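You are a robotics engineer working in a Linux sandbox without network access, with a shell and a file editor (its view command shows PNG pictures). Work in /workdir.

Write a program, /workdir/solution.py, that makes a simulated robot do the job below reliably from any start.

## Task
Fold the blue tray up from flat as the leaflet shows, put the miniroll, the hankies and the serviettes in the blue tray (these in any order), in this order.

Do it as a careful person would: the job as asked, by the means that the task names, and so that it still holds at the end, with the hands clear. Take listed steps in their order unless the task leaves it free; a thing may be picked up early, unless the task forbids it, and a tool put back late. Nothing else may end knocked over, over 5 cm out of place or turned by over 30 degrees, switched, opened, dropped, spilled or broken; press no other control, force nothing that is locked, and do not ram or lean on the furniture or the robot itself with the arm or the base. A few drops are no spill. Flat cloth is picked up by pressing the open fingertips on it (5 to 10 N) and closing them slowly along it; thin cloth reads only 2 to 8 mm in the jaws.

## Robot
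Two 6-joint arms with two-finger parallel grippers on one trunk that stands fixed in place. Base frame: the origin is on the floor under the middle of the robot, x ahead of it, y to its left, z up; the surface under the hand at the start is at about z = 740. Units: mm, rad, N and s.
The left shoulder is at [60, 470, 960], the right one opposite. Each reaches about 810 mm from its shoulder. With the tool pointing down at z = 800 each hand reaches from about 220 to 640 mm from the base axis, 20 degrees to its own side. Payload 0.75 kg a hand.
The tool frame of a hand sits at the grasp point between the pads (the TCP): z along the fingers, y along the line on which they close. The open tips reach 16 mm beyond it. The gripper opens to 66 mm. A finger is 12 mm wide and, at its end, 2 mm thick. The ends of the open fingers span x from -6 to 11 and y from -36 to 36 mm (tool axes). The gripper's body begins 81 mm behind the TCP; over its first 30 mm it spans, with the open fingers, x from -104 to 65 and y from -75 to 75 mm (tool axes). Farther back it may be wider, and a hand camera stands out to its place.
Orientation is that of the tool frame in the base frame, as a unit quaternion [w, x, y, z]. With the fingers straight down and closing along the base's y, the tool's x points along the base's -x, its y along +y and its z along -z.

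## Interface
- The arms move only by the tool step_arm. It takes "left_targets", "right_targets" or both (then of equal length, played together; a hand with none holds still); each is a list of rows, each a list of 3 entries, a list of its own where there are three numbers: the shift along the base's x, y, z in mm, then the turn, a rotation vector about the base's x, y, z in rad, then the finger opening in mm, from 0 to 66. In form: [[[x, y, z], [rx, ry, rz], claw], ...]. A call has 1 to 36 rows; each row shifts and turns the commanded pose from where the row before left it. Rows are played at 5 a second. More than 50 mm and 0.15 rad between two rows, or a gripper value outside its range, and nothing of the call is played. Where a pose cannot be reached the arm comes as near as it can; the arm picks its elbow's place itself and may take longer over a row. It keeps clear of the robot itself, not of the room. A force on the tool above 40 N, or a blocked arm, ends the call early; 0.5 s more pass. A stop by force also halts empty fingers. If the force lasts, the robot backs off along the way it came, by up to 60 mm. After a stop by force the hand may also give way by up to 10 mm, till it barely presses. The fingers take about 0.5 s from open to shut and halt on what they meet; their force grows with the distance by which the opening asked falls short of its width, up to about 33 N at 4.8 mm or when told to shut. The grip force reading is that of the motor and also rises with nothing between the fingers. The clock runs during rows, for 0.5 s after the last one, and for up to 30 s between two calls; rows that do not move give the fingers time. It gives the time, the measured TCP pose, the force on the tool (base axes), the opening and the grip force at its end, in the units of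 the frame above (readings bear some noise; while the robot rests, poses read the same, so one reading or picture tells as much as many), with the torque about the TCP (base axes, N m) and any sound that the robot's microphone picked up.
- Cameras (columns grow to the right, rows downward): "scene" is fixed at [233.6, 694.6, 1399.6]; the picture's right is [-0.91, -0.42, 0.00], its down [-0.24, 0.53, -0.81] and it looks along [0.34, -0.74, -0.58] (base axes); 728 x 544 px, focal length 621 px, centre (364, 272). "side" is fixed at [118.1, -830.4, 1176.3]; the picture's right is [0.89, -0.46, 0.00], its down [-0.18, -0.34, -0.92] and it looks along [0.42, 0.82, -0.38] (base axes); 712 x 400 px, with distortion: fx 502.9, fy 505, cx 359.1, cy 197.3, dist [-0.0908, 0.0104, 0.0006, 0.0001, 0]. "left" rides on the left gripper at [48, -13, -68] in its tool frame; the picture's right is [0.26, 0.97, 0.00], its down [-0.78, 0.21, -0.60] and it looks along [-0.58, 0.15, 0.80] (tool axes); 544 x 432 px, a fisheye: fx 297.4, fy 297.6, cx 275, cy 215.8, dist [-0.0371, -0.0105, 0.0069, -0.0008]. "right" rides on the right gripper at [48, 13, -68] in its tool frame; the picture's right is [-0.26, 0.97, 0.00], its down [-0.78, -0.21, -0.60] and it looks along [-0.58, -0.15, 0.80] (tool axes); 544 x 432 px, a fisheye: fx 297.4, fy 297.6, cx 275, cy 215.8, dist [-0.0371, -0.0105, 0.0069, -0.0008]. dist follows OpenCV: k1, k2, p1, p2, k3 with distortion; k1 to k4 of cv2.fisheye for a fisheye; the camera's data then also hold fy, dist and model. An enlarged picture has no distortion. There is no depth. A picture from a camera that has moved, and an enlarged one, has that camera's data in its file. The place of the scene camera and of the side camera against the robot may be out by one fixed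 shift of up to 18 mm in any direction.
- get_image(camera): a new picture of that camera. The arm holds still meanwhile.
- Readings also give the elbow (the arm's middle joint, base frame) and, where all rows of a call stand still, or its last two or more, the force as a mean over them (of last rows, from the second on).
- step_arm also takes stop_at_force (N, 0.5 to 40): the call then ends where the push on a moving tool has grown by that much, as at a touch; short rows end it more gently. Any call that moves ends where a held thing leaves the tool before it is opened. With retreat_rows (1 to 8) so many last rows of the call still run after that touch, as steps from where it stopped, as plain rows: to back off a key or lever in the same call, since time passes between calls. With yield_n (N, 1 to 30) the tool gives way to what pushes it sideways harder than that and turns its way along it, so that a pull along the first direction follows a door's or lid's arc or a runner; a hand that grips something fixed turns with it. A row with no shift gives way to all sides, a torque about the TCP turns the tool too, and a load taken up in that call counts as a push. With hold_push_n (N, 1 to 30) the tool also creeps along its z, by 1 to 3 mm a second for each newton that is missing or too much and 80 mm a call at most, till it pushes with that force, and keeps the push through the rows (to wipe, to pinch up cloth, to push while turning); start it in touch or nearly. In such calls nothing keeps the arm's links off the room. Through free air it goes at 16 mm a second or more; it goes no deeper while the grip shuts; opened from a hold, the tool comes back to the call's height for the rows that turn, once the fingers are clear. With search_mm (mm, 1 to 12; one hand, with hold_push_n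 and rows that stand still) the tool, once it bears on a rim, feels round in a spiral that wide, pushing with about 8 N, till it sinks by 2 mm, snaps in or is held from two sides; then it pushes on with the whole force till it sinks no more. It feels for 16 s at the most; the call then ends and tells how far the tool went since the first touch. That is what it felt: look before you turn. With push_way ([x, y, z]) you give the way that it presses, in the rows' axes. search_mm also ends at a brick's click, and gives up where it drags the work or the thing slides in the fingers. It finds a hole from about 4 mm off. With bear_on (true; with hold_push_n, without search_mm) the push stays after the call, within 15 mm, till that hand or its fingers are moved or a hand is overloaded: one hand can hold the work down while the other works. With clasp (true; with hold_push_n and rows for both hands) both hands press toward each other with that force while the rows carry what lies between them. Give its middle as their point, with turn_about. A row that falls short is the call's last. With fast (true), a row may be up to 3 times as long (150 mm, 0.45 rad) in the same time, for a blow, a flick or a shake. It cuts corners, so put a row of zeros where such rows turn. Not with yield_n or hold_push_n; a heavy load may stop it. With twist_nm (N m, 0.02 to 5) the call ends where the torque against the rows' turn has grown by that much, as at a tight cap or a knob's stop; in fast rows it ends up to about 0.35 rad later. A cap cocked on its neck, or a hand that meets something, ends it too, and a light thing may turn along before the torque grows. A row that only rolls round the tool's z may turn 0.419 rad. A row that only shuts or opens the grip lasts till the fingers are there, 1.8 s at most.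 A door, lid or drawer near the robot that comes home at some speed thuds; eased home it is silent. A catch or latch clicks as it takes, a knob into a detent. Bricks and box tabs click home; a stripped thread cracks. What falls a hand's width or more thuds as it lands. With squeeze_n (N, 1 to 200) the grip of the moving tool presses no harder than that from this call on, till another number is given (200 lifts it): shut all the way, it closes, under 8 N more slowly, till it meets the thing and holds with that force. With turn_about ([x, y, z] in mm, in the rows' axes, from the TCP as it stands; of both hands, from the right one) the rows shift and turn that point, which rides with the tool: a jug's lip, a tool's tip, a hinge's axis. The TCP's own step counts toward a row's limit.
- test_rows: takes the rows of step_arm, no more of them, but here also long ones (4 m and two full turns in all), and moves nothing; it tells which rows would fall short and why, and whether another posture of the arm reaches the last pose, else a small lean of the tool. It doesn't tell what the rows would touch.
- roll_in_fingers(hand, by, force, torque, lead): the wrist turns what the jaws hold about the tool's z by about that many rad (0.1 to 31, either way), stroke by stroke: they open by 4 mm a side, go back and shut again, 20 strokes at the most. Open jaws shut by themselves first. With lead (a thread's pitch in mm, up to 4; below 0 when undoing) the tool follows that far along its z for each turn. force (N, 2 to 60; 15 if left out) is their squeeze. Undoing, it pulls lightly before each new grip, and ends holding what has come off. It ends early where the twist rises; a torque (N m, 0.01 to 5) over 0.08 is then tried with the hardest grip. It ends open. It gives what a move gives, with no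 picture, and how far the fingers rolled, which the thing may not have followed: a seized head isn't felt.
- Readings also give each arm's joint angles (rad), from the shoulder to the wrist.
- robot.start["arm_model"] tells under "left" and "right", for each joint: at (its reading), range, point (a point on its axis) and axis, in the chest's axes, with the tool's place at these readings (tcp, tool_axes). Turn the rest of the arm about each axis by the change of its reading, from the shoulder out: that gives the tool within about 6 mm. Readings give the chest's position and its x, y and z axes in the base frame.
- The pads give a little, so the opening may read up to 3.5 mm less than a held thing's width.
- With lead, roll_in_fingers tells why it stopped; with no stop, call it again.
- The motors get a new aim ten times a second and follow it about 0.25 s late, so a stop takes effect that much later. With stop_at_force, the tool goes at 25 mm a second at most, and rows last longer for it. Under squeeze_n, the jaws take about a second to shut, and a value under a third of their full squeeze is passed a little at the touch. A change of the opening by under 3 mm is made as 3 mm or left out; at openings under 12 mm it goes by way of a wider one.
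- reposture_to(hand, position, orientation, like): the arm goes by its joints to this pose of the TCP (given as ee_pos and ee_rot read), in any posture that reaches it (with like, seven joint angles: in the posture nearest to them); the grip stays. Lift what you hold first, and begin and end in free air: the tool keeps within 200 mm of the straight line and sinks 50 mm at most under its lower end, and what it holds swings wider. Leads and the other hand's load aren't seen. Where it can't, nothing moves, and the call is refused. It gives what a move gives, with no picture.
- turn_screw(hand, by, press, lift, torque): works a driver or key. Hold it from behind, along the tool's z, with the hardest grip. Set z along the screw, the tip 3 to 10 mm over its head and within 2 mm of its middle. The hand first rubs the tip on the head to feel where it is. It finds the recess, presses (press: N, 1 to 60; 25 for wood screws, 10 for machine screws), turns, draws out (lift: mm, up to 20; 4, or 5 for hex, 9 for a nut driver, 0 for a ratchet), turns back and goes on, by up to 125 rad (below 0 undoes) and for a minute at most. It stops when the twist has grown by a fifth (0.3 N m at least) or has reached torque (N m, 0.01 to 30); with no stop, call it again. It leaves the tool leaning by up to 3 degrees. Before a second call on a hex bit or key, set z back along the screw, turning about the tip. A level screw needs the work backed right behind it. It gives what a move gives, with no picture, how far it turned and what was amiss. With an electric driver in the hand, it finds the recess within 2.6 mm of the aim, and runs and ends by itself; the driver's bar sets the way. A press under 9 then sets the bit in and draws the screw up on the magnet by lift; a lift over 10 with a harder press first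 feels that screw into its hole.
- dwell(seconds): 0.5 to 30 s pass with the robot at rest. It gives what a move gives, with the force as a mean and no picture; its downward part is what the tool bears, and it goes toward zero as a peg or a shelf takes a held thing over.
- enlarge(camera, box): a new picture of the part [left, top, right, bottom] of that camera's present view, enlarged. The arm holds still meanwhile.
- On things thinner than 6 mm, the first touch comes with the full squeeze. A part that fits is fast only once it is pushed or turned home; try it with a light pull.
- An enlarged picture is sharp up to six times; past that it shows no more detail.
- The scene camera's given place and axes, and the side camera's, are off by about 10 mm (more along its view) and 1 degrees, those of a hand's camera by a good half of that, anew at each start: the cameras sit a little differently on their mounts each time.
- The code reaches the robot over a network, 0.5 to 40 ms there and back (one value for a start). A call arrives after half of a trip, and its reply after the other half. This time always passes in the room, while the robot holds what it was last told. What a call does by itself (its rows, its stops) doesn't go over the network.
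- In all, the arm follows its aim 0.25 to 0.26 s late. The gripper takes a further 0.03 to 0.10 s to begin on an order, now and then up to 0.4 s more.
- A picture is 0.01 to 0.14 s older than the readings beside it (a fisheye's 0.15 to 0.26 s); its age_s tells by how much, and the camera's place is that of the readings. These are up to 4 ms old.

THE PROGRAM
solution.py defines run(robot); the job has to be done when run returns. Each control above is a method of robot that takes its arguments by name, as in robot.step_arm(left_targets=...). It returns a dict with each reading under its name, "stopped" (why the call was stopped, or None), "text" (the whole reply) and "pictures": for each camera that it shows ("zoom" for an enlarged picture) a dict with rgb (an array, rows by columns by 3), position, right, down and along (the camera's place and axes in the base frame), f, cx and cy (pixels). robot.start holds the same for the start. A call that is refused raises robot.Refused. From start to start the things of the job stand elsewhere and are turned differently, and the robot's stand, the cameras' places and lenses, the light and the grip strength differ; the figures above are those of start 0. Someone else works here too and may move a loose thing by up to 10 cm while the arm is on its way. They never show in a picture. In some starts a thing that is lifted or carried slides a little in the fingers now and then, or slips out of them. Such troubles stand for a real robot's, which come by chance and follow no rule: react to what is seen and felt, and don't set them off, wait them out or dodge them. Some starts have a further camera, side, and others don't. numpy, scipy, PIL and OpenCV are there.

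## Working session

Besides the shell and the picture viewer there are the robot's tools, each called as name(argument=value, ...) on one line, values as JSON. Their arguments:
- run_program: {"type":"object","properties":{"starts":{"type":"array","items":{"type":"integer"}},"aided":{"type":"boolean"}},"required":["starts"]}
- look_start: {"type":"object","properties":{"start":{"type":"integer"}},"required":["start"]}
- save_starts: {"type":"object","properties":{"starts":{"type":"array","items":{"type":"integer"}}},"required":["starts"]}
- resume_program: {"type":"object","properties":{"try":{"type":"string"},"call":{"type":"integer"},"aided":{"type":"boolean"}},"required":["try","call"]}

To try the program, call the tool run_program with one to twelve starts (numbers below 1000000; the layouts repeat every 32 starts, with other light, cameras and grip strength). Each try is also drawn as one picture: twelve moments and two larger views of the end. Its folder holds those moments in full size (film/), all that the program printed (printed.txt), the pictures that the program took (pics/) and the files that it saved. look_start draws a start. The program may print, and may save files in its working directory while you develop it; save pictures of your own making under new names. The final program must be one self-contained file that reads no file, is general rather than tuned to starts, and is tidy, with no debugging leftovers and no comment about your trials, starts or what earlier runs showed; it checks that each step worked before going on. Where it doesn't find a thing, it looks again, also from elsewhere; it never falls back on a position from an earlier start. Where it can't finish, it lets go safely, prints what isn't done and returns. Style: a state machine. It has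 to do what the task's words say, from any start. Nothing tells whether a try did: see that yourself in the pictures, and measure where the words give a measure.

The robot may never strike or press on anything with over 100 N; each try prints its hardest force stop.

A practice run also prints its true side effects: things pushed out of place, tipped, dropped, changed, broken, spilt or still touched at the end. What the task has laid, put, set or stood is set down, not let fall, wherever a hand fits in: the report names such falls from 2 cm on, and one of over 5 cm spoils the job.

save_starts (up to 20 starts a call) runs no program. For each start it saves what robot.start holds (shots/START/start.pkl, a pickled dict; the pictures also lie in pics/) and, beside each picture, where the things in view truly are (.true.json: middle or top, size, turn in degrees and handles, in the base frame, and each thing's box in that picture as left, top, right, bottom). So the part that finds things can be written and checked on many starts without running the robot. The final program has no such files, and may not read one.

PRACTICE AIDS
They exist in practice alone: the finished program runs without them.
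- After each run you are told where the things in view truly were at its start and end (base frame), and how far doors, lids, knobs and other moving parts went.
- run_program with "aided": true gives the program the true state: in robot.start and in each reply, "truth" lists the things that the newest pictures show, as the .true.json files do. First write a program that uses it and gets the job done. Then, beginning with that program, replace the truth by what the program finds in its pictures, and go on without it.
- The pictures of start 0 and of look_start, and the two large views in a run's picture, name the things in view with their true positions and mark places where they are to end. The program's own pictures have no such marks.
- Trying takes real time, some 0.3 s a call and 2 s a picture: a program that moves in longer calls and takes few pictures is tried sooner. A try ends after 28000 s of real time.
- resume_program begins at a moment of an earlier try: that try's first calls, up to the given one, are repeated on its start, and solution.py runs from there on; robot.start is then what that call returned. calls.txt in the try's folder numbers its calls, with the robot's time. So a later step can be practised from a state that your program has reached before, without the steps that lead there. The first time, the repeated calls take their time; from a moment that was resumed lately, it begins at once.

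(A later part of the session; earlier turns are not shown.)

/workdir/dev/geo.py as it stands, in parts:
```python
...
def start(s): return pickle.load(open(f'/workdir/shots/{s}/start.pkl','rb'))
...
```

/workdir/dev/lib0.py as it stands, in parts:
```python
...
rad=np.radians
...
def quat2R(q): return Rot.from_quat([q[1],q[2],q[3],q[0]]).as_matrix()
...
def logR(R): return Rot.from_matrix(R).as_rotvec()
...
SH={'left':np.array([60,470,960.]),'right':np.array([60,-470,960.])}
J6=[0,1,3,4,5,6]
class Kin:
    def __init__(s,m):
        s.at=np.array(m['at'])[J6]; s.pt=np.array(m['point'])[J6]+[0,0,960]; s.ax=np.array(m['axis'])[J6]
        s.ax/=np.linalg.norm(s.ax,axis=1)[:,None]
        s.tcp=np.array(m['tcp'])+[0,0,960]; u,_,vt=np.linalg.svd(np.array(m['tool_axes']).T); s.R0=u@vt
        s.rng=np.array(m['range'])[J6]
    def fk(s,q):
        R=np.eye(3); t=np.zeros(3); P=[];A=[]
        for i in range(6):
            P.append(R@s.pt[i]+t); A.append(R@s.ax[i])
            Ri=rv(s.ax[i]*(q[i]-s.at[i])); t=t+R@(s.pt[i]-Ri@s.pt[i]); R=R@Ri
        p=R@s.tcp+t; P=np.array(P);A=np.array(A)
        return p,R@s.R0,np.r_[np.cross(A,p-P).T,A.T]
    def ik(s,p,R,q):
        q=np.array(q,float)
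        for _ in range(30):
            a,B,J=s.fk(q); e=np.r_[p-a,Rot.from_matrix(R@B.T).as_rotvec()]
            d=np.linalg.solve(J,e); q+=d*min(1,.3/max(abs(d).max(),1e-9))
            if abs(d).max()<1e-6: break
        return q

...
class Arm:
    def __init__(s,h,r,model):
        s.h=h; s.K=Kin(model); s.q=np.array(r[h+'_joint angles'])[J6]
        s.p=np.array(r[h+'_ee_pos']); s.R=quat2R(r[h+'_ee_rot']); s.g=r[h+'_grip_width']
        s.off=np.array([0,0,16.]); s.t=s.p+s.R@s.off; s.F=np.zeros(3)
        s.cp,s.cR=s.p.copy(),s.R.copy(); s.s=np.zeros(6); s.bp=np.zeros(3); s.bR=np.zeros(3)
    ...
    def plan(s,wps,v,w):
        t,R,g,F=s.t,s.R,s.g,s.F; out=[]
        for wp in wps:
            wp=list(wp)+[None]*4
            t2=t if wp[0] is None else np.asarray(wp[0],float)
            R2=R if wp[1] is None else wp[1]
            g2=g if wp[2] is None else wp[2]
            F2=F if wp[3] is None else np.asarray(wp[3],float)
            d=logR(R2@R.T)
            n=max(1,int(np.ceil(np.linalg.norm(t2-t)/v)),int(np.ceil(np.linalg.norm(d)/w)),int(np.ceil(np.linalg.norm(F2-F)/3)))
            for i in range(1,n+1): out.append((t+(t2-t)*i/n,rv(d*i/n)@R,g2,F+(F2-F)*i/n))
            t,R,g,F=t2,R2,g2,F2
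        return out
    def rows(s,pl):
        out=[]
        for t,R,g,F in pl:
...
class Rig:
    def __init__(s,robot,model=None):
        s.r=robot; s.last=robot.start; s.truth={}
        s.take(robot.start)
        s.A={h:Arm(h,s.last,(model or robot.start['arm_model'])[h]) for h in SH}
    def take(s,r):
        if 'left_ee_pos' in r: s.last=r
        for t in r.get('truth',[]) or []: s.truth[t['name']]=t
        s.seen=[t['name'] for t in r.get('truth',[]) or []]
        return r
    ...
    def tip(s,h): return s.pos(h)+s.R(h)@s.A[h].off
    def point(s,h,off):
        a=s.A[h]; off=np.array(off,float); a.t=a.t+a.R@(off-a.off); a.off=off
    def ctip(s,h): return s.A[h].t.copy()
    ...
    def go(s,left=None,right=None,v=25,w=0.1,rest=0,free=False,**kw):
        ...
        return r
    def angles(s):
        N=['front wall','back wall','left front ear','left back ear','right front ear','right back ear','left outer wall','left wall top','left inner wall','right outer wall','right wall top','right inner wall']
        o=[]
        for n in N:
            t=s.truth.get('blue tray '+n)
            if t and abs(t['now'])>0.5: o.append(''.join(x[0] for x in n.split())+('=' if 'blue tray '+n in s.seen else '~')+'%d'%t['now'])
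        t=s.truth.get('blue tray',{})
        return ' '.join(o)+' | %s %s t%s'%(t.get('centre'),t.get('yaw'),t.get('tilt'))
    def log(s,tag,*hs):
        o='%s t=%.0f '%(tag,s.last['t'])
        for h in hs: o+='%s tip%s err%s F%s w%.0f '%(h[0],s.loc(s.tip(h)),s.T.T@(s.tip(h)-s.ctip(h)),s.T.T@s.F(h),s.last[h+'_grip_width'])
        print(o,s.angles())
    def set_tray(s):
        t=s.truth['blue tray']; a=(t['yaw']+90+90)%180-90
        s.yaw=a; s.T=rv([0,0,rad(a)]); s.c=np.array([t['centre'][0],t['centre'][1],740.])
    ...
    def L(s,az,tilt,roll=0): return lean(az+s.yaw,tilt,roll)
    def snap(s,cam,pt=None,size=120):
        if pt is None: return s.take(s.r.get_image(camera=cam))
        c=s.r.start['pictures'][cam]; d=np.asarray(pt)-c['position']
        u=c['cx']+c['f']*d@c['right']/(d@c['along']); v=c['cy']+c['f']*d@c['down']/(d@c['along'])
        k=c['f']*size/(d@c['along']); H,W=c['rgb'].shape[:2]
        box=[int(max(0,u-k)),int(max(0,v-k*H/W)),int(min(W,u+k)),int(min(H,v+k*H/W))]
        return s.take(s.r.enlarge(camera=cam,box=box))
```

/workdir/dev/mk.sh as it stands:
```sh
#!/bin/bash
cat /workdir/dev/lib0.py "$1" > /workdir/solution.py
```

View /workdir/my/m.png

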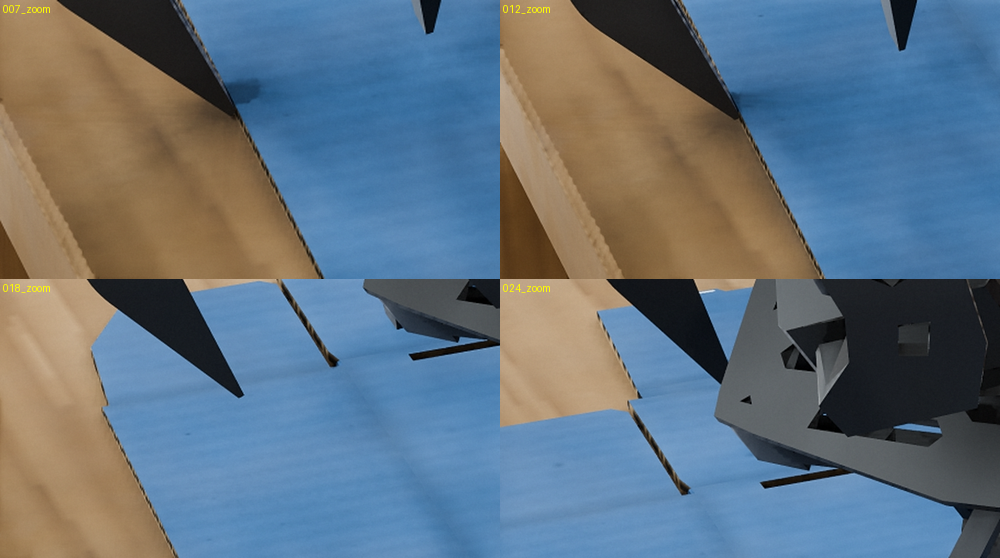

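```bash
cd /workdir; cat > dev/e2.py <<'E'
def lift(g,h,hinge,d,length,N,tilt,angles,G=30,back=True):
    P=g.P; V=lambda *a:g.T@np.array(a,float)
    d=np.array([d[0],d[1],0.]); D=V(*d); H=P(hinge[0],hinge[1],0); Z=np.array([0,0,1.])
    R=g.L(np.degrees(np.arctan2(d[1],d[0])),tilt,90); sg=-np.sign(R[:,1]@D); g.point(h,[0,sg*G/2,16])
    o=H-D*(length+10)
    g.go(**{h:[(o+Z*90,R,G,[0,0,0]),(o+Z*30,)]},free=True)
    g.go(**{h:[(o+Z*15,)]},free=True,v=8)
    g.go(**{h:[(o,),(None,None,None,-2*Z),(H-D*length,None,None,3*D-2*Z),(None,None,None,N*D-Z)]},v=4); g.log('edge',h)
    for a in angles:
        c,s=np.cos(rad(a)),np.sin(rad(a))
        g.go(**{h:[(H+length*(Z*s-D*c),None,None,N*c*(D*c-Z*s)+2*(Z*c+D*s))]},v=4); g.log('lift%d'%a,h)
    g.go(**{h:[(None,None,None,[0,0,0]),(g.ctip(h)-D*50+Z*10,)]}); g.log('off',h)
def run(robot):
    g=Rig(robot); g.set_tray(); P=g.P; L=g.L; V=lambda *a:g.T@np.array(a,float)
    g.go(right=[(P(-10,-60,90),L(60,30),0),(P(-10,-60,40),)],free=True)
    g.go(right=[(P(-10,-60,20),)],free=True,v=10)
    g.go(right=[(P(-10,-60,6),),(None,None,None,V(0,0,-10))],v=5); g.log('hold','right')
    g.set_tray()
    lift(g,'left',(-97,105),(0,-1),60,6,20,(3,10,20,35,50,70,90))
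    lift(g,'left',(0,178),(0,-1),62,8,20,(3,10,20,35,50))
    g.set_tray()
    lift(g,'left',(-66.5,-5),(1,0),63,11,14,(2,4,6,10,20,30,45))
    g.snap('side',P(0,50,0),250)
E
dev/mk.sh dev/e2.py
```

```text
(no output)
```

run_program(starts=[0], aided=true)

```text
start 0: the program ran to its end; ended at 44 s after 35 calls; force stops 0; side effects: smp tray is still touched; picture: runs/011_start0/film.png
truly, at the start (base frame, mm): blue tray middle [428.0, -38.0, 741.0], turned -92.0 degrees; miniroll middle [532.0, 359.0, 789.0], turned -37.0 degrees; blue tray inside top [432.0, -38.0, 743.0], turned -92.0 degrees; hankies middle [681.0, -271.0, 753.0], turned 89.0 degrees; serviettes middle [589.0, -413.0, 758.0], turned 93.0 degrees; blue tray left front ear middle [338.0, 101.0, 741.0], turned to 0.0 degrees (shut 90.0, open 0.0); blue tray right wall top middle [421.0, -212.0, 741.0], turned to 0.0 degrees (shut 90.0, open 0.0); blue tray right front ear middle [326.0, -168.0, 741.0], turned to 0.0 degrees (shut 90.0, open 0.0); blue tray right outer wall middle [422.0, -177.0, 741.0], turned to 0.0 degrees (shut 90.0, open 0.0); blue tray left wall top middle [436.0, 137.0, 741.0], turned to 0.0 degrees (shut 90.0, open 0.0); blue tray right inner wall middle [419.0, -247.0, 741.0], turned to 0.0 degrees (shut 90.0, open 0.0); blue tray left outer wall middle [434.0, 102.0, 741.0], turned to 0.0 degrees (shut 90.0, open 0.0); blue tray left inner wall middle [437.0, 171.0, 741.0], turned to 0.0 degrees (shut 90.0, open 0.0); blue tray front wall middle [330.0, -33.0, 741.0], turned to 0.0 degrees (shut 90.0, open 0.0); blue tray right back ear middle [519.0, -176.0, 741.0], turned to 0.0 degrees (shut 90.0, open 0.0); blue tray left back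 ear middle [531.0, 93.0, 741.0], turned to 0.0 degrees (shut 90.0, open 0.0)
truly, at the end (base frame, mm): blue tray middle [428.0, -37.0, 741.0], turned -92.0 degrees; miniroll middle [532.0, 359.0, 789.0], turned -37.0 degrees; blue tray inside top [432.0, -38.0, 743.0], turned -92.0 degrees; hankies middle [681.0, -271.0, 753.0], turned 89.0 degrees; serviettes middle [589.0, -413.0, 758.0], turned 93.0 degrees; blue tray right outer wall middle [422.0, -177.0, 741.0], turned to 0.0 degrees (shut 90.0, open 0.0); blue tray left inner wall middle [437.0, 172.0, 742.0], turned to -0.0 degrees (shut 90.0, open 0.0); blue tray left wall top middle [436.0, 137.0, 742.0], turned to -0.0 degrees (shut 90.0, open 0.0); blue tray front wall middle [330.0, -33.0, 741.0], turned to 0.0 degrees (shut 90.0, open 0.0); blue tray right front ear middle [326.0, -168.0, 741.0], turned to 0.0 degrees (shut 90.0, open 0.0); blue tray right wall top middle [421.0, -212.0, 742.0], turned to -0.0 degrees (shut 90.0, open 0.0); blue tray back wall middle [527.0, -42.0, 741.0], turned to 0.0 degrees (shut 90.0, open 0.0); blue tray right back ear middle [519.0, -176.0, 741.0], turned to 0.0 degrees (shut 90.0, open 0.0); blue tray left outer wall middle [434.0, 102.0, 741.0], turned to 0.0 degrees (shut 90.0, open 0.0); blue tray right inner wall middle [419.0, -246.0, 742.0], turned to -0.0 degrees (shut 90.0, open 0.0); blue tray left front ear middle [338.0, 101.0, 742.0], turned to 0.0 degrees (shut 90.0, open 0.0)
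truly, parts that move: blue tray left front ear turns from 90 (shut) to 0 (open) degrees: 0 at the start, 0 to 0 on the way, 0 at the end; blue tray right wall top turns from 90 (shut) to 0 (open) degrees: 0 at the start, 0 to 0 on the way, -0 at the end; blue tray right front ear turns from 90 (shut) to 0 (open) degrees: 0 at the start, 0 to 0 on the way, 0 at the end; blue tray right outer wall turns from 90 (shut) to 0 (open) degrees: 0 at the start, 0 to 0 on the way, 0 at the end; blue tray left wall top turns from 90 (shut) to 0 (open) degrees: 0 at the start, 0 to 0 on the way, -0 at the end; blue tray right inner wall turns from 90 (shut) to 0 (open) degrees: 0 at the start, 0 to 0 on the way, -0 at the end; blue tray left outer wall turns from 90 (shut) to 0 (open) degrees: 0 at the start, 0 to 0 on the way, 0 at the end; blue tray left inner wall turns from 90 (shut) to 0 (open) degrees: 0 at the start, 0 to 0 on the way, -0 at the end
92.0 t0
lift50 t=32 l tip[ -9.3 263.7  34. ] err[ -9.3  45.9 -13.4] F[-0.4 -0.2 -4.7] w30   | [428.0, -37.0, 741.0] -92.0 t0
   !! left hand out of reach, approached as far as the arm can: row 1 (row 1: joint 6 at its end (1 is at the shoulder); short by 9.0 mm and 0.035 rad)
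off t=33 l tip[ -9.1 263.7  34.2] err[ -9.1  -4.2 -23.2] F[-0.1 -0.3 -5.3] w30   | [428.0, -37.0, 741.0] -92.0 t0
   !! left hand out of reach, approached as far as the arm can: row 1 (row 1: joint 6 at its end (1 is at the shoulder); short by 19.0 mm and 0.087 rad)
   !! left hand out of reach, approached as far as the arm can: row 1 (row 1: joint 6 at its end (1 is at the shoulder); short by 47.0 mm and 0.14 rad)
   !! left hand out of reach, approached as far as the arm can: row 1 (row 1: joint 6 at its end (1 is at the shoulder); short by 46.0 mm and 0.14 rad)
edge t=36 l tip[-11.4 253.4  33.9] err[118.1 258.4  33.9] F[ 8.  -3.4 -4.1] w30   | [428.0, -37.0, 741.0] -92.0 t0
   !! left hand out of reach, approached as far as the arm can: row 1 (row 1: joint 6 at its end (1 is at the shoulder); short by 24.0 mm and 0.14 rad)
lift2 t=36 l tip[-11.4 253.4  34.2] err[118.  258.4  32. ] F[ 5.7 -2.3 -4.9] w30   | [428.0, -37.0, 741.0] -92.0 t0
   !! left hand out of reach, approached as far as the arm can: row 1 (row 1: joint 6 at its end (1 is at the shoulder); short by 3.0 mm and 0.14 rad)
lift4 t=37 l tip[-12.4 253.3  34.6] err[116.9 258.3  30.2] F[ 7.3 -3.5 -5. ] w30   | [428.0, -37.0, 741.0] -92.0 t0
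   !! left hand out of reach, approached as far as the arm can: row 1 (row 1: joint 6 at its end (1 is at the shoulder); short by 2.0 mm and 0.14 rad)
lift6 t=38 l tip[-12.3 254.9  34.5] err[116.9 259.9  27.9] F[ 7.1 -3.7 -4.1] w30   | [428.0, -37.0, 741.0] -92.0 t0
lift10 t=39 l tip[-13.3 255.5  37.1] err[115.3 260.5  26.1] F[ 8.  -3.6 -5.6] w30   | [428.0, -37.0, 741.0] -92.0 t0
lift20 t=40 l tip[-13.7 256.4  41. ] err[112.  261.4  19.5] F[ 7.5 -3.9 -4.1] w30   | [428.0, -37.0, 741.0] -92.0 t0
lift30 t=41 l tip[-17.5 257.1  47. ] err[103.6 262.1  15.5] F[ 7.2 -2.5 -3.4] w30   | [428.0, -37.0, 741.0] -92.0 t0
lift45 t=43 l tip[-20.5 254.3  54. ] err[ 90.5 259.3   9.5] F[ 7.4 -3.2 -3.6] w30   | [428.0, -37.0, 741.0] -92.0 t0
   !! left hand out of reach, approached as far as the arm can: row 1 (row 1: joint 6 at its end (1 is at the shoulder); short by 16.0 mm and 0.035 rad)
off t=44 l tip[-20.6 254.4  54. ] err[140.4 259.4  -0.5] F[ 6.8 -2.6 -3.3] w30   | [428.0, -37.0, 741.0] -92.0 t0
```

```bash
cd /workdir; python3 - <<'E'
s=open('dev/lib0.py').read()
a=s.index('class Kin'); b=s.index('PLAY=')
new='''def Ry(a): c,s=np.cos(a),np.sin(a); return np.array([[c,0,s],[0,1,0],[-s,0,c]])
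def Rx(a): c,s=np.cos(a),np.sin(a); return np.array([[1,0,0],[0,c,-s],[0,s,c]])
def Rz(a): c,s=np.cos(a),np.sin(a); return np.array([[c,-s,0],[s,c,0],[0,0,1]])
TOOL0=np.array([[0,0,1],[0,1,0],[-1,0,0.]])
UPPER,FORE,HAND,CRANK=305.9,300.,199.8,0.1974
LIM=np.array([[-3.05,3.05],[-1.81,1.2217],[.035,3.1],[-3.05,3.05],[-1.83,2.19],[-3.05,3.05]])
class Kin:
    def __init__(s,h): s.m=-1 if h=='left' else 1; s.sh=SH[h]
    def chain(s,q):
        A=Rz(s.m*q[0]); el=s.sh+A@Ry(q[1]+CRANK)@[0,0,UPPER]
        B=A@Ry(q[1]+q[2]-np.pi/2); wr=el+B[:,0]*FORE
        C=B@Rx(s.m*q[3]); D=C@Ry(q[4]); R=D@Rx(s.m*q[5])@TOOL0
        ax=np.array([s.m*A[:,2],A[:,1],A[:,1],s.m*B[:,0],C[:,1],s.m*D[:,0]])
        return wr+R[:,2]*HAND,R,ax,np.array([s.sh,s.sh,el,wr,wr,wr])
    def fk(s,q):
        p,R,ax,pt=s.chain(q); return p,R,np.r_[np.cross(ax,p-pt).T,ax.T]
    def ik(s,p,R,near=None):
        w=p-R[:,2]*HAND-s.sh; r=np.hypot(w[0],w[1]); d=min(np.hypot(r,w[2]),UPPER+FORE-.01)
        az=np.arctan2(w[1],w[0])
        a=np.arctan2(r,w[2])-np.arccos((UPPER**2+d*d-FORE**2)/(2*UPPER*d))
        b=np.pi-np.arccos((UPPER**2+FORE**2-d*d)/(2*UPPER*FORE))
        q2=a-CRANK; q3=b+CRANK
        M=(Rz(az)@Ry(q2+q3-np.pi/2)).T@R@TOOL0.T
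        q5=np.arccos(np.clip(M[0,0],-1,1)); q4=np.arctan2(M[1,0],-M[2,0]); q6=np.arctan2(M[0,1],M[0,2])
        q=np.array([s.m*az,q2,q3,s.m*q4,q5,s.m*q6])
        if near is not None:
            c=[q,q*[1,1,1,1,-1,1]+[0,0,0,np.pi,0,np.pi]]
            for x in c: x[3:]=near[3:]+(x[3:]-near[3:]+np.pi)%(2*np.pi)-np.pi
            q=min(c,key=lambda x:abs(x-near).sum())
        return q
    def margin(s,q): return min((q-LIM[:,0]).min(),(LIM[:,1]-q).min())
'''
s=s[:a]+new+s[b:]
s=s.replace("s.K=Kin(model)","s.K=Kin(h)").replace("def __init__(s,h,r,model):","def __init__(s,h,r):").replace("Arm(h,s.last,(model or robot.start['arm_model'])[h])","Arm(h,s.last)")
s=s.replace('''            d=logR(R2@R.T)
            n=max(1,int(np.ceil(np.linalg.norm(t2-t)/v))''','''            d=logR(R2@R.T)
            if np.linalg.norm(d)>.5:
                qa=s.K.ik(t-R@s.off,R,s.q); qb=s.K.ik(t2-R2@s.off,R2)
                n=int(np.ceil(max(np.linalg.norm(t2-t)/v,np.linalg.norm(d)/w,abs(qb-qa).max()/w)))
                for i in range(1,n+1): out.append((t+(t2-t)*i/n,s.K.fk(qa+(qb-qa)*i/n)[1],g2,F+(F2-F)*i/n))
                t,R,g,F=t2,R2,g2,F2; continue
            n=max(1,int(np.ceil(np.linalg.norm(t2-t)/v))''')
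s=s.replace("    def angles(s):",'''    def best(s,h,t,R):
        K=s.A[h].K; return min((R,R@Rz(np.pi)),key=lambda Q:abs(K.ik(t-16*Q[:,2],Q)[5]))
    def angles(s):''')
open('dev/lib0.py','w').write(s)
E
python3 - <<'E'
exec(open('/workdir/dev/lib0.py').read())
import pickle
np.set_printoptions(precision=3)
for st in (0,5,11,24):
    d=pickle.load(open(f'/workdir/shots/{st}/start.pkl','rb'))
    for h in SH:
        K=Kin(h); m=d['arm_model'][h]; q=np.array(m['at'])[J6]; p,R,J=K.fk(q)
        print(p-m['tcp']-[0,0,960],logR(R@np.array(m['tool_axes'])),K.ik(p,R)-q)
D,M=pickle.load(open('/workdir/runs/008_start0/id.pkl','rb'))
for h in SH:
    K=Kin(h); r=D[5]['r']; q=np.array(r[h+'_joint angles'])[J6]; p,R,J=K.fk(q); print(p-r[h+'_ee_pos'],logR(R@quat2R(r[h+'_ee_rot']).T),K.ik(p,R)-q)
E
sed -i 's/R=g.L(np.degrees(np.arctan2(d\[1\],d\[0\])),tilt,90);/R=g.best(h,H-D*length,g.L(np.degrees(np.arctan2(d[1],d[0])),tilt,90));/' dev/e2.py; dev/mk.sh dev/e2.py
```

```text
[ 0.162 -0.303 -0.245] [ 0.     0.001 -0.001] [-0.  0. -0. -0.  0.  0.]
[ 0.231  0.338 -0.127] [0.    0.001 0.001] [ 0. -0.  0.  0.  0.  0.]
[ 0.213 -0.336 -0.217] [ 0.     0.001 -0.001] [ 0. -0. -0.  0.  0.  0.]
[ 0.208  0.35  -0.196] [0.    0.001 0.001] [-0. -0.  0.  0. -0. -0.]
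[ 0.083 -0.31  -0.415] [ 0.     0.001 -0.001] [ 0.  0.  0. -0.  0. -0.]
[ 0.376  0.016 -0.12 ] [-0.     0.001  0.001] [ 0. -0. -0.  0.  0.  0.]
[ 0.237 -0.328 -0.278] [-0.     0.001 -0.001] [-0.  0.  0.  0. -0. -0.]
[ 0.173  0.265 -0.181] [-0.     0.001  0.001] [ 0. -0.  0. -0.  0.  0.]
[ 0.546 -0.166 -0.077] [-0.     0.001  0.001] [-0. -0.  0. -0.  0. -0.]
[-0.085  0.475 -0.075] [-0.     0.001  0.   ] [ 0.  0.  0.  0. -0. -0.]
```

run_program(starts=[0], aided=true)

```text
start 0: the program ran to its end; ended at 53 s after 35 calls; force stops 0; side effects: smp tray is still touched; picture: runs/012_start0/film.png
truly, at the start (base frame, mm): blue tray middle [428.0, -38.0, 741.0], turned -92.0 degrees; miniroll middle [532.0, 359.0, 789.0], turned -37.0 degrees; blue tray inside top [432.0, -38.0, 743.0], turned -92.0 degrees; hankies middle [681.0, -271.0, 753.0], turned 89.0 degrees; serviettes middle [589.0, -413.0, 758.0], turned 93.0 degrees; blue tray left front ear middle [338.0, 101.0, 741.0], turned to 0.0 degrees (shut 90.0, open 0.0); blue tray right wall top middle [421.0, -212.0, 741.0], turned to 0.0 degrees (shut 90.0, open 0.0); blue tray right front ear middle [326.0, -168.0, 741.0], turned to 0.0 degrees (shut 90.0, open 0.0); blue tray right outer wall middle [422.0, -177.0, 741.0], turned to 0.0 degrees (shut 90.0, open 0.0); blue tray left wall top middle [436.0, 137.0, 741.0], turned to 0.0 degrees (shut 90.0, open 0.0); blue tray right inner wall middle [419.0, -247.0, 741.0], turned to 0.0 degrees (shut 90.0, open 0.0); blue tray left outer wall middle [434.0, 102.0, 741.0], turned to 0.0 degrees (shut 90.0, open 0.0); blue tray left inner wall middle [437.0, 171.0, 741.0], turned to 0.0 degrees (shut 90.0, open 0.0); blue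 tray front wall middle [330.0, -33.0, 741.0], turned to 0.0 degrees (shut 90.0, open 0.0); blue tray right back ear middle [519.0, -176.0, 741.0], turned to 0.0 degrees (shut 90.0, open 0.0); blue tray left back ear middle [531.0, 93.0, 741.0], turned to 0.0 degrees (shut 90.0, open 0.0)
truly, at the end (base frame, mm): blue tray middle [469.0, -60.0, 741.0], turned -108.0 degrees; miniroll middle [532.0, 359.0, 789.0], turned -37.0 degrees; blue tray inside top [473.0, -61.0, 743.0], turned -108.0 degrees; hankies middle [681.0, -271.0, 753.0], turned 89.0 degrees; serviettes middle [589.0, -413.0, 758.0], turned 93.0 degrees; blue tray right outer wall middle [426.0, -193.0, 742.0], turned to 0.1 degrees (shut 90.0, open 0.0); blue tray front wall middle [376.0, -30.0, 742.0], turned to 0.3 degrees (shut 90.0, open 0.0); blue tray right front ear middle [336.0, -158.0, 742.0], turned to 0.2 degrees (shut 90.0, open 0.0); blue tray right wall top middle [415.0, -226.0, 742.0], turned to -0.1 degrees (shut 90.0, open 0.0); blue tray back wall middle [563.0, -90.0, 742.0], turned to 0.2 degrees (shut 90.0, open 0.0); blue tray right back ear middle [520.0, -218.0, 742.0], turned to 0.2 degrees (shut 90.0, open 0.0); blue tray right inner wall middle [405.0, -259.0, 742.0], turned to -0.0 degrees (shut 90.0, open 0.0); blue tray left front ear middle [416.0, 90.0, 762.0], turned to 43.9 degrees (shut 90.0, open 0.0); blue tray left outer wall middle [512.0, 73.0, 742.0], turned to 0.5 degrees (shut 90.0, open 0.0); blue tray left back ear middle [603.0, 38.0, 742.0], turned to 0.3 degrees (shut 90.0, open 0.0); blue tray left wall top middle [523.0, 106.0, 742.0], turned to 1.8 degrees (shut 90.0, open 0.0)
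truly, parts that move: blue tray left front ear turns from 90 (shut) to 0 (open) degrees: 0 at the start, 0 to 94.2 on the way, 43.9 at the end; blue tray right wall top turns from 90 (shut) to 0 (open) degrees: 0 at the start, -0.1 to 0 on the way, -0.1 at the end; blue tray right front ear turns from 90 (shut) to 0 (open) degrees: 0 at the start, 0 to 0.2 on the way, 0.2 at the end; blue tray right outer wall turns from 90 (shut) to 0 (open) degrees: 0 at the start, 0 to 0.7 on the way, 0.1 at the end; blue tray left wall top turns from 90 (shut) to 0 (open) degrees: 0 at the start, -0.2 to 16 on the way, 1.8 at the end; blue tray right inner wall turns from 90 (shut) to 0 (open) degrees: 0 at the start, 0 to 0 on the way, -0 at the end; blue tray left outer wall turns from 90 (shut) to 0 (open) degrees: 0 at the start, 0 to 2.1 on the way, 0.5 at the end; blue tray left inner wall turns from 90 (shut) to 0 (open) degrees: 0 at the start, -0.2 to 31.1 on the way, 10.1 at the end
lift70 t=20 l tip[-94.4 113.9  61.6] err[  2.6 -11.6   5.2] F[-4.9  7.9  5.5] w30  lfe=74 row=0 | [431.0, -41.0, 741.0] -92.0 t0
lift90 t=21 l tip[-94.6  93.2  64. ] err[  2.4 -11.8   4. ] F[-4.7  7.3  2.6] w30  lfe=94 row=0 | [431.0, -41.0, 741.0] -92.0 t0
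off t=23 l tip[-93.3 150.6  72.1] err[ 3.7 -4.4  2.1] F[ 6.4 -6.1 -3.5] w30  lfe=45 row=0 | [431.0, -41.0, 741.0] -92.0 t0
edge t=29 l tip[ -0.  232.    1.1] err[-0.  -8.   1.1] F[-8.8 14.5  2.3] w32  lfe=45 | [432.0, -42.0, 741.0] -92.0 t0
lift3 t=29 l tip[  1.6 231.7   4.7] err[ 1.6 -8.3  1.5] F[-1.9 11.9 -5.6] w32  lfe=45 low=2 | [433.0, -42.0, 741.0] -92.0 t0
lift10 t=30 l tip[  3.6 230.4  14.4] err[ 3.6 -8.7  3.6] F[-0.6 11.1 -4. ] w32  lfe=45 lwt=6 liw=6 | [433.0, -42.0, 741.0] -93.0 t0
lift20 t=31 l tip[  3.6 228.   23.6] err[ 3.6 -8.3  2.4] F[ 0.3 10.3 -4.2] w31  lfe=45 lwt=10 liw=10 | [433.0, -42.0, 741.0] -93.0 t0
lift35 t=33 l tip[  3.6 220.7  37.8] err[ 3.6 -8.1  2.2] F[ 0.6  7.3 -2.9] w31  lfe=45 lwt=15 liw=20 | [433.0, -42.0, 741.0] -93.0 t0
lift50 t=34 l tip[  3.2 212.8  47.4] err[ 3.2 -5.1 -0.1] F[ 0.4  5.4 -2.8] w31  lfe=45 lwt=16 liw=31 | [433.0, -42.0, 741.0] -93.0 t0
off t=36 l tip[  1.1 266.7  55.5] err[ 1.1 -1.1 -1.9] F[ 7.8 -3.8 -5.4] w30  lfe=45 lwt=1 liw=10 | [433.0, -42.0, 741.0] -93.0 t0
edge t=44 l tip[-93.1  10.2   2.3] err[36.4 15.2  2.3] F[-14.3  12.8   3.4] w31  fw=1 lfe=44 lwt=1 liw~10 | [467.0, -58.0, 741.0] -107.0 t0
lift2 t=45 l tip[-53.   24.5  13.2] err[76.5 29.5 11. ] F[ 1.6 -2.1 -5.4] w30  lfe=43 lwt=1 liw=10 | [469.0, -60.0, 741.0] -108.0 t0
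lift4 t=46 l tip[-55.3  21.5  15.5] err[74.1 26.5 11.1] F[ 0.9 -2.3 -5.7] w30  lfe=43 lwt=1 liw=10 | [469.0, -60.0, 741.0] -108.0 t0
lift6 t=46 l tip[-54.9  21.1  16.9] err[74.2 26.1 10.3] F[ 3.4 -5.5 -4.8] w30  lfe=43 lwt=1 liw=10 | [469.0, -60.0, 741.0] -108.0 t0
lift10 t=47 l tip[-55.5  21.3  20.3] err[73.  26.3  9.4] F[ 4.7 -7.2 -5.2] w30  lfe=43 lwt=1 liw=10 | [469.0, -60.0, 741.0] -108.0 t0
lift20 t=48 l tip[-57.4  23.5  24.1] err[68.3 28.5  2.6] F[ 2.  -2.5 -5.5] w30  lfe=43 lwt=1 liw=10 | [469.0, -60.0, 741.0] -108.0 t0
lift30 t=50 l tip[-61.9  22.8  29.4] err[59.2 27.8 -2.1] F[ 0.5 -0.7 -5.3] w30  lfe=43 lwt=1 liw=10 | [469.0, -60.0, 741.0] -108.0 t0
lift45 t=51 l tip[-65.7  17.2  41.7] err[45.3 22.2 -2.9] F[-1.3  2.1 -3.7] w30  lfe=43 lwt=1 liw=10 | [469.0, -60.0, 741.0] -108.0 t0
off t=53 l tip[-162.4   -5.6   51.2] err[-1.3 -0.6 -3.4] F[  5.  -13.1  -3.3] w30  lfe=43 lwt=1 liw~10 | [469.0, -60.0, 741.0] -108.0 t0
```

```bash
cd /workdir; python3 - <<'E'
s=open('dev/e2.py').read()
s=s[:s.index('def run')]
s=s.replace("""v=4); g.log('lift%d'%a,h)""","""v=4)
    g.log('lift%d'%a,h)""")
s+='''
def over(g,h,hinge,d,r,tilt,angles,a0=20):
    P=g.P; V=lambda *a:g.T@np.array(a,float)
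    d=np.array([d[0],d[1],0.]); D=V(*d); H=P(hinge[0],hinge[1],0); Z=np.array([0,0,1.])
    R=g.best(h,H,g.L(np.degrees(np.arctan2(d[1],d[0])),tilt,90)); g.point(h,[0,0,16])
    g.go(**{h:[(H-D*85+Z*60,R,0,[0,0,0]),(H-D*75+Z*12,)]},free=True,v=15)
    W=[]
    for a in range(a0,max(angles)+1,10):
        c,s=np.cos(rad(a)),np.sin(rad(a))
        W.append((H+r*(Z*s-D*c)+Z*3*(a>140),None,None,min(4,a/40)*(Z*c+D*s)))
        if a in angles: g.go(**{h:W},v=8); W=[]; g.log('over%d'%a,h)
    g.go(**{h:[(H+D*10+Z*60,None,None,[0,0,0]),(H-D*50+Z*100,)]},v=12); g.log('off',h)
def run(robot):
    g=Rig(robot); g.set_tray(); P=g.P; L=g.L; V=lambda *a:g.T@np.array(a,float)
    g.go(right=[(P(-10,-60,90),L(60,30),0),(P(-10,-60,40),)],free=True)
    g.go(right=[(P(-10,-60,20),)],free=True,v=10)
    g.go(right=[(P(-10,-60,6),),(None,None,None,V(0,0,-10))],v=5); g.log('hold','right')
    g.set_tray()
    lift(g,'left',(-97,105),(0,-1),60,4,20,(3,10,20,35,50,70,90))
    over(g,'left',(-97,105),(0,-1),42,20,(90,120,140,160,180))
    g.set_tray()
    lift(g,'left',(0,178),(0,-1),62,5,20,(3,10,20,35,50,70,90))
    g.snap('side',P(0,100,0),150)
    over(g,'left',(0,175),(0,-1),48,20,(90,120,140,160,180))
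    g.take(robot.dwell(seconds=20)); g.log('wait')
    g.snap('side',P(0,100,0),150)
'''
open('dev/e2.py','w').write(s)
E
dev/mk.sh dev/e2.py
```

```text
(no output)
```

run_program(starts=[0], aided=true)

```text
start 0: the program ran to its end; ended at 86 s after 42 calls; force stops 0; side effects: smp tray is still touched; picture: runs/013_start0/film.png
truly, at the start (base frame, mm): blue tray middle [428.0, -38.0, 741.0], turned -92.0 degrees; miniroll middle [532.0, 359.0, 789.0], turned -37.0 degrees; blue tray inside top [432.0, -38.0, 743.0], turned -92.0 degrees; hankies middle [681.0, -271.0, 753.0], turned 89.0 degrees; serviettes middle [589.0, -413.0, 758.0], turned 93.0 degrees; blue tray left front ear middle [338.0, 101.0, 741.0], turned to 0.0 degrees (shut 90.0, open 0.0); blue tray right wall top middle [421.0, -212.0, 741.0], turned to 0.0 degrees (shut 90.0, open 0.0); blue tray right front ear middle [326.0, -168.0, 741.0], turned to 0.0 degrees (shut 90.0, open 0.0); blue tray right outer wall middle [422.0, -177.0, 741.0], turned to 0.0 degrees (shut 90.0, open 0.0); blue tray left wall top middle [436.0, 137.0, 741.0], turned to 0.0 degrees (shut 90.0, open 0.0); blue tray right inner wall middle [419.0, -247.0, 741.0], turned to 0.0 degrees (shut 90.0, open 0.0); blue tray left outer wall middle [434.0, 102.0, 741.0], turned to 0.0 degrees (shut 90.0, open 0.0); blue tray left inner wall middle [437.0, 171.0, 741.0], turned to 0.0 degrees (shut 90.0, open 0.0); blue tray front wall middle [330.0, -33.0, 741.0], turned to 0.0 degrees (shut 90.0, open 0.0); blue tray right back ear middle [519.0, -176.0, 741.0], turned to 0.0 degrees (shut 90.0, open 0.0); blue tray left back ear middle [531.0, 93.0, 741.0], turned to 0.0 degrees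 (shut 90.0, open 0.0)
truly, at the end (base frame, mm): blue tray middle [433.0, -39.0, 741.0], turned -94.0 degrees; miniroll middle [532.0, 359.0, 789.0], turned -37.0 degrees; blue tray inside top [437.0, -39.0, 743.0], turned -94.0 degrees; hankies middle [681.0, -271.0, 753.0], turned 89.0 degrees; serviettes middle [589.0, -413.0, 758.0], turned 93.0 degrees; blue tray right outer wall middle [423.0, -179.0, 741.0], turned to 0.0 degrees (shut 90.0, open 0.0); blue tray left inner wall middle [446.0, 136.0, 775.0], turned to 84.1 degrees (shut 90.0, open 0.0); blue tray front wall middle [335.0, -32.0, 741.0], turned to 0.0 degrees (shut 90.0, open 0.0); blue tray right front ear middle [327.0, -166.0, 742.0], turned to 0.1 degrees (shut 90.0, open 0.0); blue tray right wall top middle [420.0, -213.0, 742.0], turned to -0.0 degrees (shut 90.0, open 0.0); blue tray left wall top middle [446.0, 135.0, 743.0], turned to 9.8 degrees (shut 90.0, open 0.0); blue tray back wall middle [531.0, -46.0, 742.0], turned to 0.0 degrees (shut 90.0, open 0.0); blue tray right back ear middle [520.0, -180.0, 742.0], turned to 0.0 degrees (shut 90.0, open 0.0); blue tray left outer wall middle [443.0, 101.0, 742.0], turned to 1.0 degrees (shut 90.0, open 0.0); blue tray right inner wall middle [418.0, -248.0, 742.0], turned to -0.0 degrees (shut 90.0, open 0.0); blue tray left front ear middle [346.0, 102.0, 742.0], turned to 1.4 degrees (shut 90.0, open 0.0)
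truly, parts that move: blue tray left front ear turns from 90 (shut) to 0 (open) degrees: 0 at the start, 0 to 7.5 on the way, 1.4 at the end; blue tray right wall top turns from 90 (shut) to 0 (open) degrees: 0 at the start, 0 to 0 on the way, -0 at the end; blue tray right front ear turns from 90 (shut) to 0 (open) degrees: 0 at the start, 0 to 0.1 on the way, 0.1 at the end; blue tray right outer wall turns from 90 (shut) to 0 (open) degrees: 0 at the start, 0 to 0 on the way, 0 at the end; blue tray left wall top turns from 90 (shut) to 0 (open) degrees: 0 at the start, 0 to 25.7 on the way, 9.8 at the end; blue tray right inner wall turns from 90 (shut) to 0 (open) degrees: 0 at the start, 0 to 0 on the way, -0 at the end; blue tray left outer wall turns from 90 (shut) to 0 (open) degrees: 0 at the start, -0.1 to 4.2 on the way, 1 at the end; blue tray left inner wall turns from 90 (shut) to 0 (open) degrees: 0 at the start, 0 to 154.4 on the way, 84.1 at the end
hold t=6 r tip[ -8.5 -57.1   7.4] err[1.5 2.9 1.4] F[-3.3 -4.4 20. ] w0   | [429.0, -37.0, 741.0] -92.0 t0
edge t=12 l tip[-95.8 162.9   0.3] err[ 1.2 -2.1  0.3] F[-7.8 15.1  7.2] w32   | [429.0, -37.0, 741.0] -92.0 t0
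lift90 t=22 l tip[-95.7  92.5  63.5] err[  1.3 -12.5   3.5] F[-5.7  7.6  1.1] w30  lfe=1 | [429.0, -38.0, 741.0] -92.0 t0
off t=23 l tip[-92.7 150.9  71.6] err[ 4.3 -4.1  1.6] F[ 6.3 -6.6 -3.2] w30  lfe=1 | [429.0, -38.0, 741.0] -92.0 t0
over90 t=28 l tip[-99.9  97.2  43.1] err[-2.9 -7.8  1.1] F[-5.   4.8  1.7] w0  lfe=1 | [429.0, -38.0, 741.0] -92.0 t0
over120 t=29 l tip[-101.2   76.6   35. ] err[-4.2 -7.4 -1.4] F[-5.2  6.   1.9] w0  lfe=1 | [429.0, -38.0, 741.0] -92.0 t0
over140 t=30 l tip[-101.3   68.2   22.1] err[-4.3 -4.6 -4.9] F[-3.9  5.8  3.1] w0  lfe=1 | [429.0, -38.0, 741.0] -92.0 t0
over160 t=31 l tip[-100.8   64.6    8.8] err[-3.8 -0.9 -8.6] F[-3.2  3.9  2.6] w0  lfe=1 | [429.0, -38.0, 741.0] -92.0 t0
over180 t=32 l tip[-99.1  63.1   2.4] err[-2.1  0.1 -0.6] F[-8.4 11.2 17.6] w0  lfe=1 | [429.0, -38.0, 741.0] -92.0 t0
off t=35 l tip[-96.2 155.   98.1] err[ 0.8  0.  -1.9] F[ 4.8 -7.  -4.9] w0  lfe=1 | [429.0, -37.0, 741.0] -92.0 t0
edge t=41 l tip[ -0.7 235.7   0.4] err[-0.7 -4.3  0.4] F[-4.7  8.5  3.5] w31  lfe=1 | [429.0, -37.0, 741.0] -92.0 t0
lift90 t=50 l tip[ -3.7 168.3  63. ] err[-3.7 -9.7  1. ] F[-8.6  4.8  1.5] w30  lfe=1 lwt=3 liw=19 | [430.0, -38.0, 741.0] -93.0 t0
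off t=51 l tip[ -4.4 229.7  70.5] err[-4.4  1.7 -1.5] F[ 7.6 -3.8 -3.4] w30  lfe=1 lwt=3 liw=19 | [430.0, -38.0, 741.0] -93.0 t0
over90 t=57 l tip[  1.1 171.9  49.8] err[ 1.1 -3.1  1.8] F[-6.7  6.5  3. ] w0  lfe=1 low=4 lwt=16 liw=74 | [433.0, -39.0, 741.0] -94.0 t0
over120 t=59 l tip[  0.1 149.1  39.8] err[ 0.1 -1.9 -1.7] F[-5.4  6.6  4.2] w0  lfe=1 low=3 lwt=16 liw=109 | [433.0, -39.0, 741.0] -94.0 t0
over140 t=60 l tip[ -0.2 136.   26. ] err[-0.2 -2.2 -4.9] F[-7.1  7.6  3.2] w0  lfe=1 low=2 lwt=15 liw=135 | [433.0, -39.0, 741.0] -94.0 t0
over160 t=62 l tip[ -0.6 130.7  11.6] err[-0.6  0.8 -7.8] F[-4.4  5.5  5.3] w0  lfe=1 lwt=15 liw=154 | [433.0, -39.0, 741.0] -94.0 t0
over180 t=63 l tip[ -0.5 129.4   4.9] err[-0.5  2.4  1.9] F[-14.   14.1  21.8] w0  lfe=1 lwt=25 liw=154 | [433.0, -39.0, 741.0] -94.0 t0
off t=66 l tip[  0.1 224.9  97.4] err[ 0.1 -0.1 -2.6] F[ 7.7 -3.5 -3.8] w0  lfe=1 low=1 lwt=9 liw=84 | [433.0, -39.0, 741.0] -94.0 t0
wait t=86  lfe=1 low=1 lwt=9 liw=84 | [433.0, -39.0, 741.0] -94.0 t0
```

```bash
cd /workdir
sed -i "s/+'%d'%t\['now'\]/+'%.1f'%t['now']/; s/abs(t\['now'\])>0.5/abs(t['now'])>1.5/" dev/lib0.py
python3 - <<'E'
s=open('/workdir/dev/e2.py').read()
s=s[:s.index('def run')]
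s+='''
def run(robot):
    g=Rig(robot); g.set_tray(); P=g.P; L=g.L; V=lambda *a:g.T@np.array(a,float)
    R=L(0,14,90); G=40; sg=-np.sign(R[:,1]@V(1,0,0)); g.point('left',[0,sg*G/2,16])
    g.go(right=[(P(40,0,90),L(50,42),0),(P(40,0,40),)],left=[(P(-142,20,90),R,G),(P(-142,20,40),)],free=True)
    g.go(right=[(P(40,0,20),)],left=[(P(-142,20,20),)],free=True,v=10)
    g.go(right=[(P(40,0,6),),(None,None,None,V(0,0,-9))],left=[(P(-142,20,0),),(None,None,None,V(0,0,-1))],v=5)
    g.go(left=[(P(-130,20,0),None,None,V(3,0,-1)),(None,None,None,V(6,0,-1))],v=3);g.log('edge','left','right')
    p=g.tip('left')+[0,0,8]; g.snap('side',p,45)
    for a in (0,2,4,6,8,10,12,14,17,20,25):
        g.go(left=[(P(-66.5-63*np.cos(rad(a)),20,63*np.sin(rad(a))),None,None,V(6,0,0))],v=3); g.log('lift%d'%a,'left')
        g.snap('side',p,45)
'''
open('/workdir/dev/e4.py','w').write(s)
E
dev/mk.sh dev/e4.py
```

```text
(no output)
```

run_program(starts=[0], aided=true)

```text
start 0: the program ran to its end; ended at 18 s after 27 calls; force stops 1, the hardest at 40 N; side effects: smp tray is still touched; picture: runs/014_start0/film.png
truly, at the start (base frame, mm): blue tray middle [428.0, -38.0, 741.0], turned -92.0 degrees; miniroll middle [532.0, 359.0, 789.0], turned -37.0 degrees; blue tray inside top [432.0, -38.0, 743.0], turned -92.0 degrees; hankies middle [681.0, -271.0, 753.0], turned 89.0 degrees; serviettes middle [589.0, -413.0, 758.0], turned 93.0 degrees; blue tray left front ear middle [338.0, 101.0, 741.0], turned to 0.0 degrees (shut 90.0, open 0.0); blue tray right wall top middle [421.0, -212.0, 741.0], turned to 0.0 degrees (shut 90.0, open 0.0); blue tray right front ear middle [326.0, -168.0, 741.0], turned to 0.0 degrees (shut 90.0, open 0.0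); blue tray right outer wall middle [422.0, -177.0, 741.0], turned to 0.0 degrees (shut 90.0, open 0.0); blue tray left wall top middle [436.0, 137.0, 741.0], turned to 0.0 degrees (shut 90.0, open 0.0); blue tray right inner wall middle [419.0, -247.0, 741.0], turned to 0.0 degrees (shut 90.0, open 0.0); blue tray left outer wall middle [434.0, 102.0, 741.0], turned to 0.0 degrees (shut 90.0, open 0.0); blue tray left inner wall middle [437.0, 171.0, 741.0], turned to 0.0 degrees (shut 90.0, open 0.0); blue tray front wall middle [330.0, -33.0, 741.0], turned to 0.0 degrees (shut 90.0, open 0.0); blue tray right back ear middle [519.0, -176.0, 741.0], turned to 0.0 degrees (shut 90.0, open 0.0); blue tray left back ear middle [531.0, 93.0, 741.0], turned to 0.0 degrees (shut 90.0, open 0.0)
truly, at the end (base frame, mm): blue tray middle [443.0, -39.0, 741.0], turned -94.0 degrees; miniroll middle [532.0, 359.0, 789.0], turned -37.0 degrees; blue tray inside top [447.0, -39.0, 743.0], turned -94.0 degrees; hankies middle [681.0, -271.0, 753.0], turned 89.0 degrees; serviettes middle [589.0, -413.0, 758.0], turned 93.0 degrees; blue tray front wall middle [345.0, -32.0, 742.0], turned to 0.4 degrees (shut 90.0, open 0.0); blue tray back wall middle [541.0, -46.0, 742.0], turned to 0.3 degrees (shut 90.0, open 0.0); blue tray left front ear middle [357.0, 102.0, 742.0], turned to 0.1 degrees (shut 90.0, open 0.0); blue tray right outer wall middle [433.0, -179.0, 742.0], turned to 0.0 degrees (shut 90.0, open 0.0); blue tray left outer wall middle [453.0, 100.0, 742.0], turned to 0.1 degrees (shut 90.0, open 0.0); blue tray right back ear middle [530.0, -181.0, 742.0], turned to 0.0 degrees (shut 90.0, open 0.0); blue tray left back ear middle [550.0, 88.0, 742.0],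 turned to 0.2 degrees (shut 90.0, open 0.0); blue tray right front ear middle [337.0, -167.0, 742.0], turned to -0.0 degrees (shut 90.0, open 0.0); blue tray right wall top middle [431.0, -214.0, 742.0], turned to 0.0 degrees (shut 90.0, open 0.0); blue tray left wall top middle [456.0, 135.0, 742.0], turned to -0.0 degrees (shut 90.0, open 0.0); blue tray left inner wall middle [458.0, 169.0, 742.0], turned to -0.0 degrees (shut 90.0, open 0.0)
truly, parts that move: blue tray left front ear turns from 90 (shut) to 0 (open) degrees: 0 at the start, 0 to 0.1 on the way, 0.1 at the end; blue tray right wall top turns from 90 (shut) to 0 (open) degrees: 0 at the start, 0 to 0 on the way, 0 at the end; blue tray right front ear turns from 90 (shut) to 0 (open) degrees: 0 at the start, 0 to 0 on the way, -0 at the end; blue tray right outer wall turns from 90 (shut) to 0 (open) degrees: 0 at the start, 0 to 0.1 on the way, 0 at the end; blue tray left wall top turns from 90 (shut) to 0 (open) degrees: 0 at the start, 0 to 0 on the way, -0 at the end; blue tray right inner wall turns from 90 (shut) to 0 (open) degrees: 0 at the start, 0 to 0 on the way, -0 at the end; blue tray left outer wall turns from 90 (shut) to 0 (open) degrees: 0 at the start, 0 to 0.1 on the way, 0.1 at the end; blue tray left inner wall turns from 90 (shut) to 0 (open) degrees: 0 at the start, 0 to 0 on the way, -0 at the end
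   !! stopped in row 5 (right hand): the force on the tool passed its limit at 40 N (the readings are from after the stop); the commanded pose is now the measured one
edge t=9 l tip[-126.3   22.5   -0.2] err[0. 0. 0.] F[ 3.3 -5.2  1.4] w40 r tip[43.1  2.7  9.6] err[3.1 2.7 3.6] F[ 0.4 -0.1 -1.6] w0   | [436.0, -38.0, 741.0] -93.0 t0
lift0 t=10 l tip[-100.6   27.5    7.7] err[28.9  7.5  7.7] F[-4.4  7.   1.2] w40   | [443.0, -39.0, 741.0] -94.0 t0
lift2 t=10 l tip[-99.4  26.4   9.7] err[30.   6.4  7.5] F[-1.6  3.4 -5. ] w40   | [443.0, -39.0, 741.0] -94.0 t0
lift4 t=11 l tip[-99.4  26.5  10.3] err[30.   6.5  5.9] F[-1.   0.9 -6. ] w40   | [443.0, -39.0, 741.0] -94.0 t0
lift6 t=12 l tip[-99.3  26.9  10.6] err[29.9  6.9  4. ] F[ 0.  -1.1 -5.7] w40   | [443.0, -39.0, 741.0] -94.0 t0
lift8 t=13 l tip[-99.   27.4  12.1] err[29.9  7.4  3.3] F[ 0.4 -2.5 -6.3] w40   | [443.0, -39.0, 741.0] -94.0 t0
lift10 t=14 l tip[-98.5  27.8  13.4] err[30.1  7.8  2.5] F[ 0.1 -2.  -5.9] w40   | [443.0, -39.0, 741.0] -94.0 t0
lift12 t=14 l tip[-97.4  28.3  15.7] err[30.7  8.3  2.6] F[-0.6 -1.6 -6.6] w40   | [443.0, -39.0, 741.0] -94.0 t0
lift14 t=15 l tip[-96.1  28.7  18.5] err[31.6  8.7  3.2] F[ 2.1 -5.9 -6.3] w40   | [444.0, -39.0, 741.0] -94.0 t0
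lift17 t=16 l tip[-94.5  28.9  21.8] err[32.3  8.9  3.4] F[ 0.3 -2.6 -5.6] w40   | [444.0, -39.0, 741.0] -94.0 t0
lift20 t=17 l tip[-89.7  29.6  27.1] err[36.   9.6  5.5] F[ 0.7 -0.4 -5.3] w40   | [443.0, -39.0, 741.0] -94.0 t0
lift25 t=18 l tip[-87.2  29.8  32.1] err[36.4  9.8  5.5] F[ 0.6 -1.3 -5.9] w40   | [443.0, -39.0, 741.0] -94.0 t0
```

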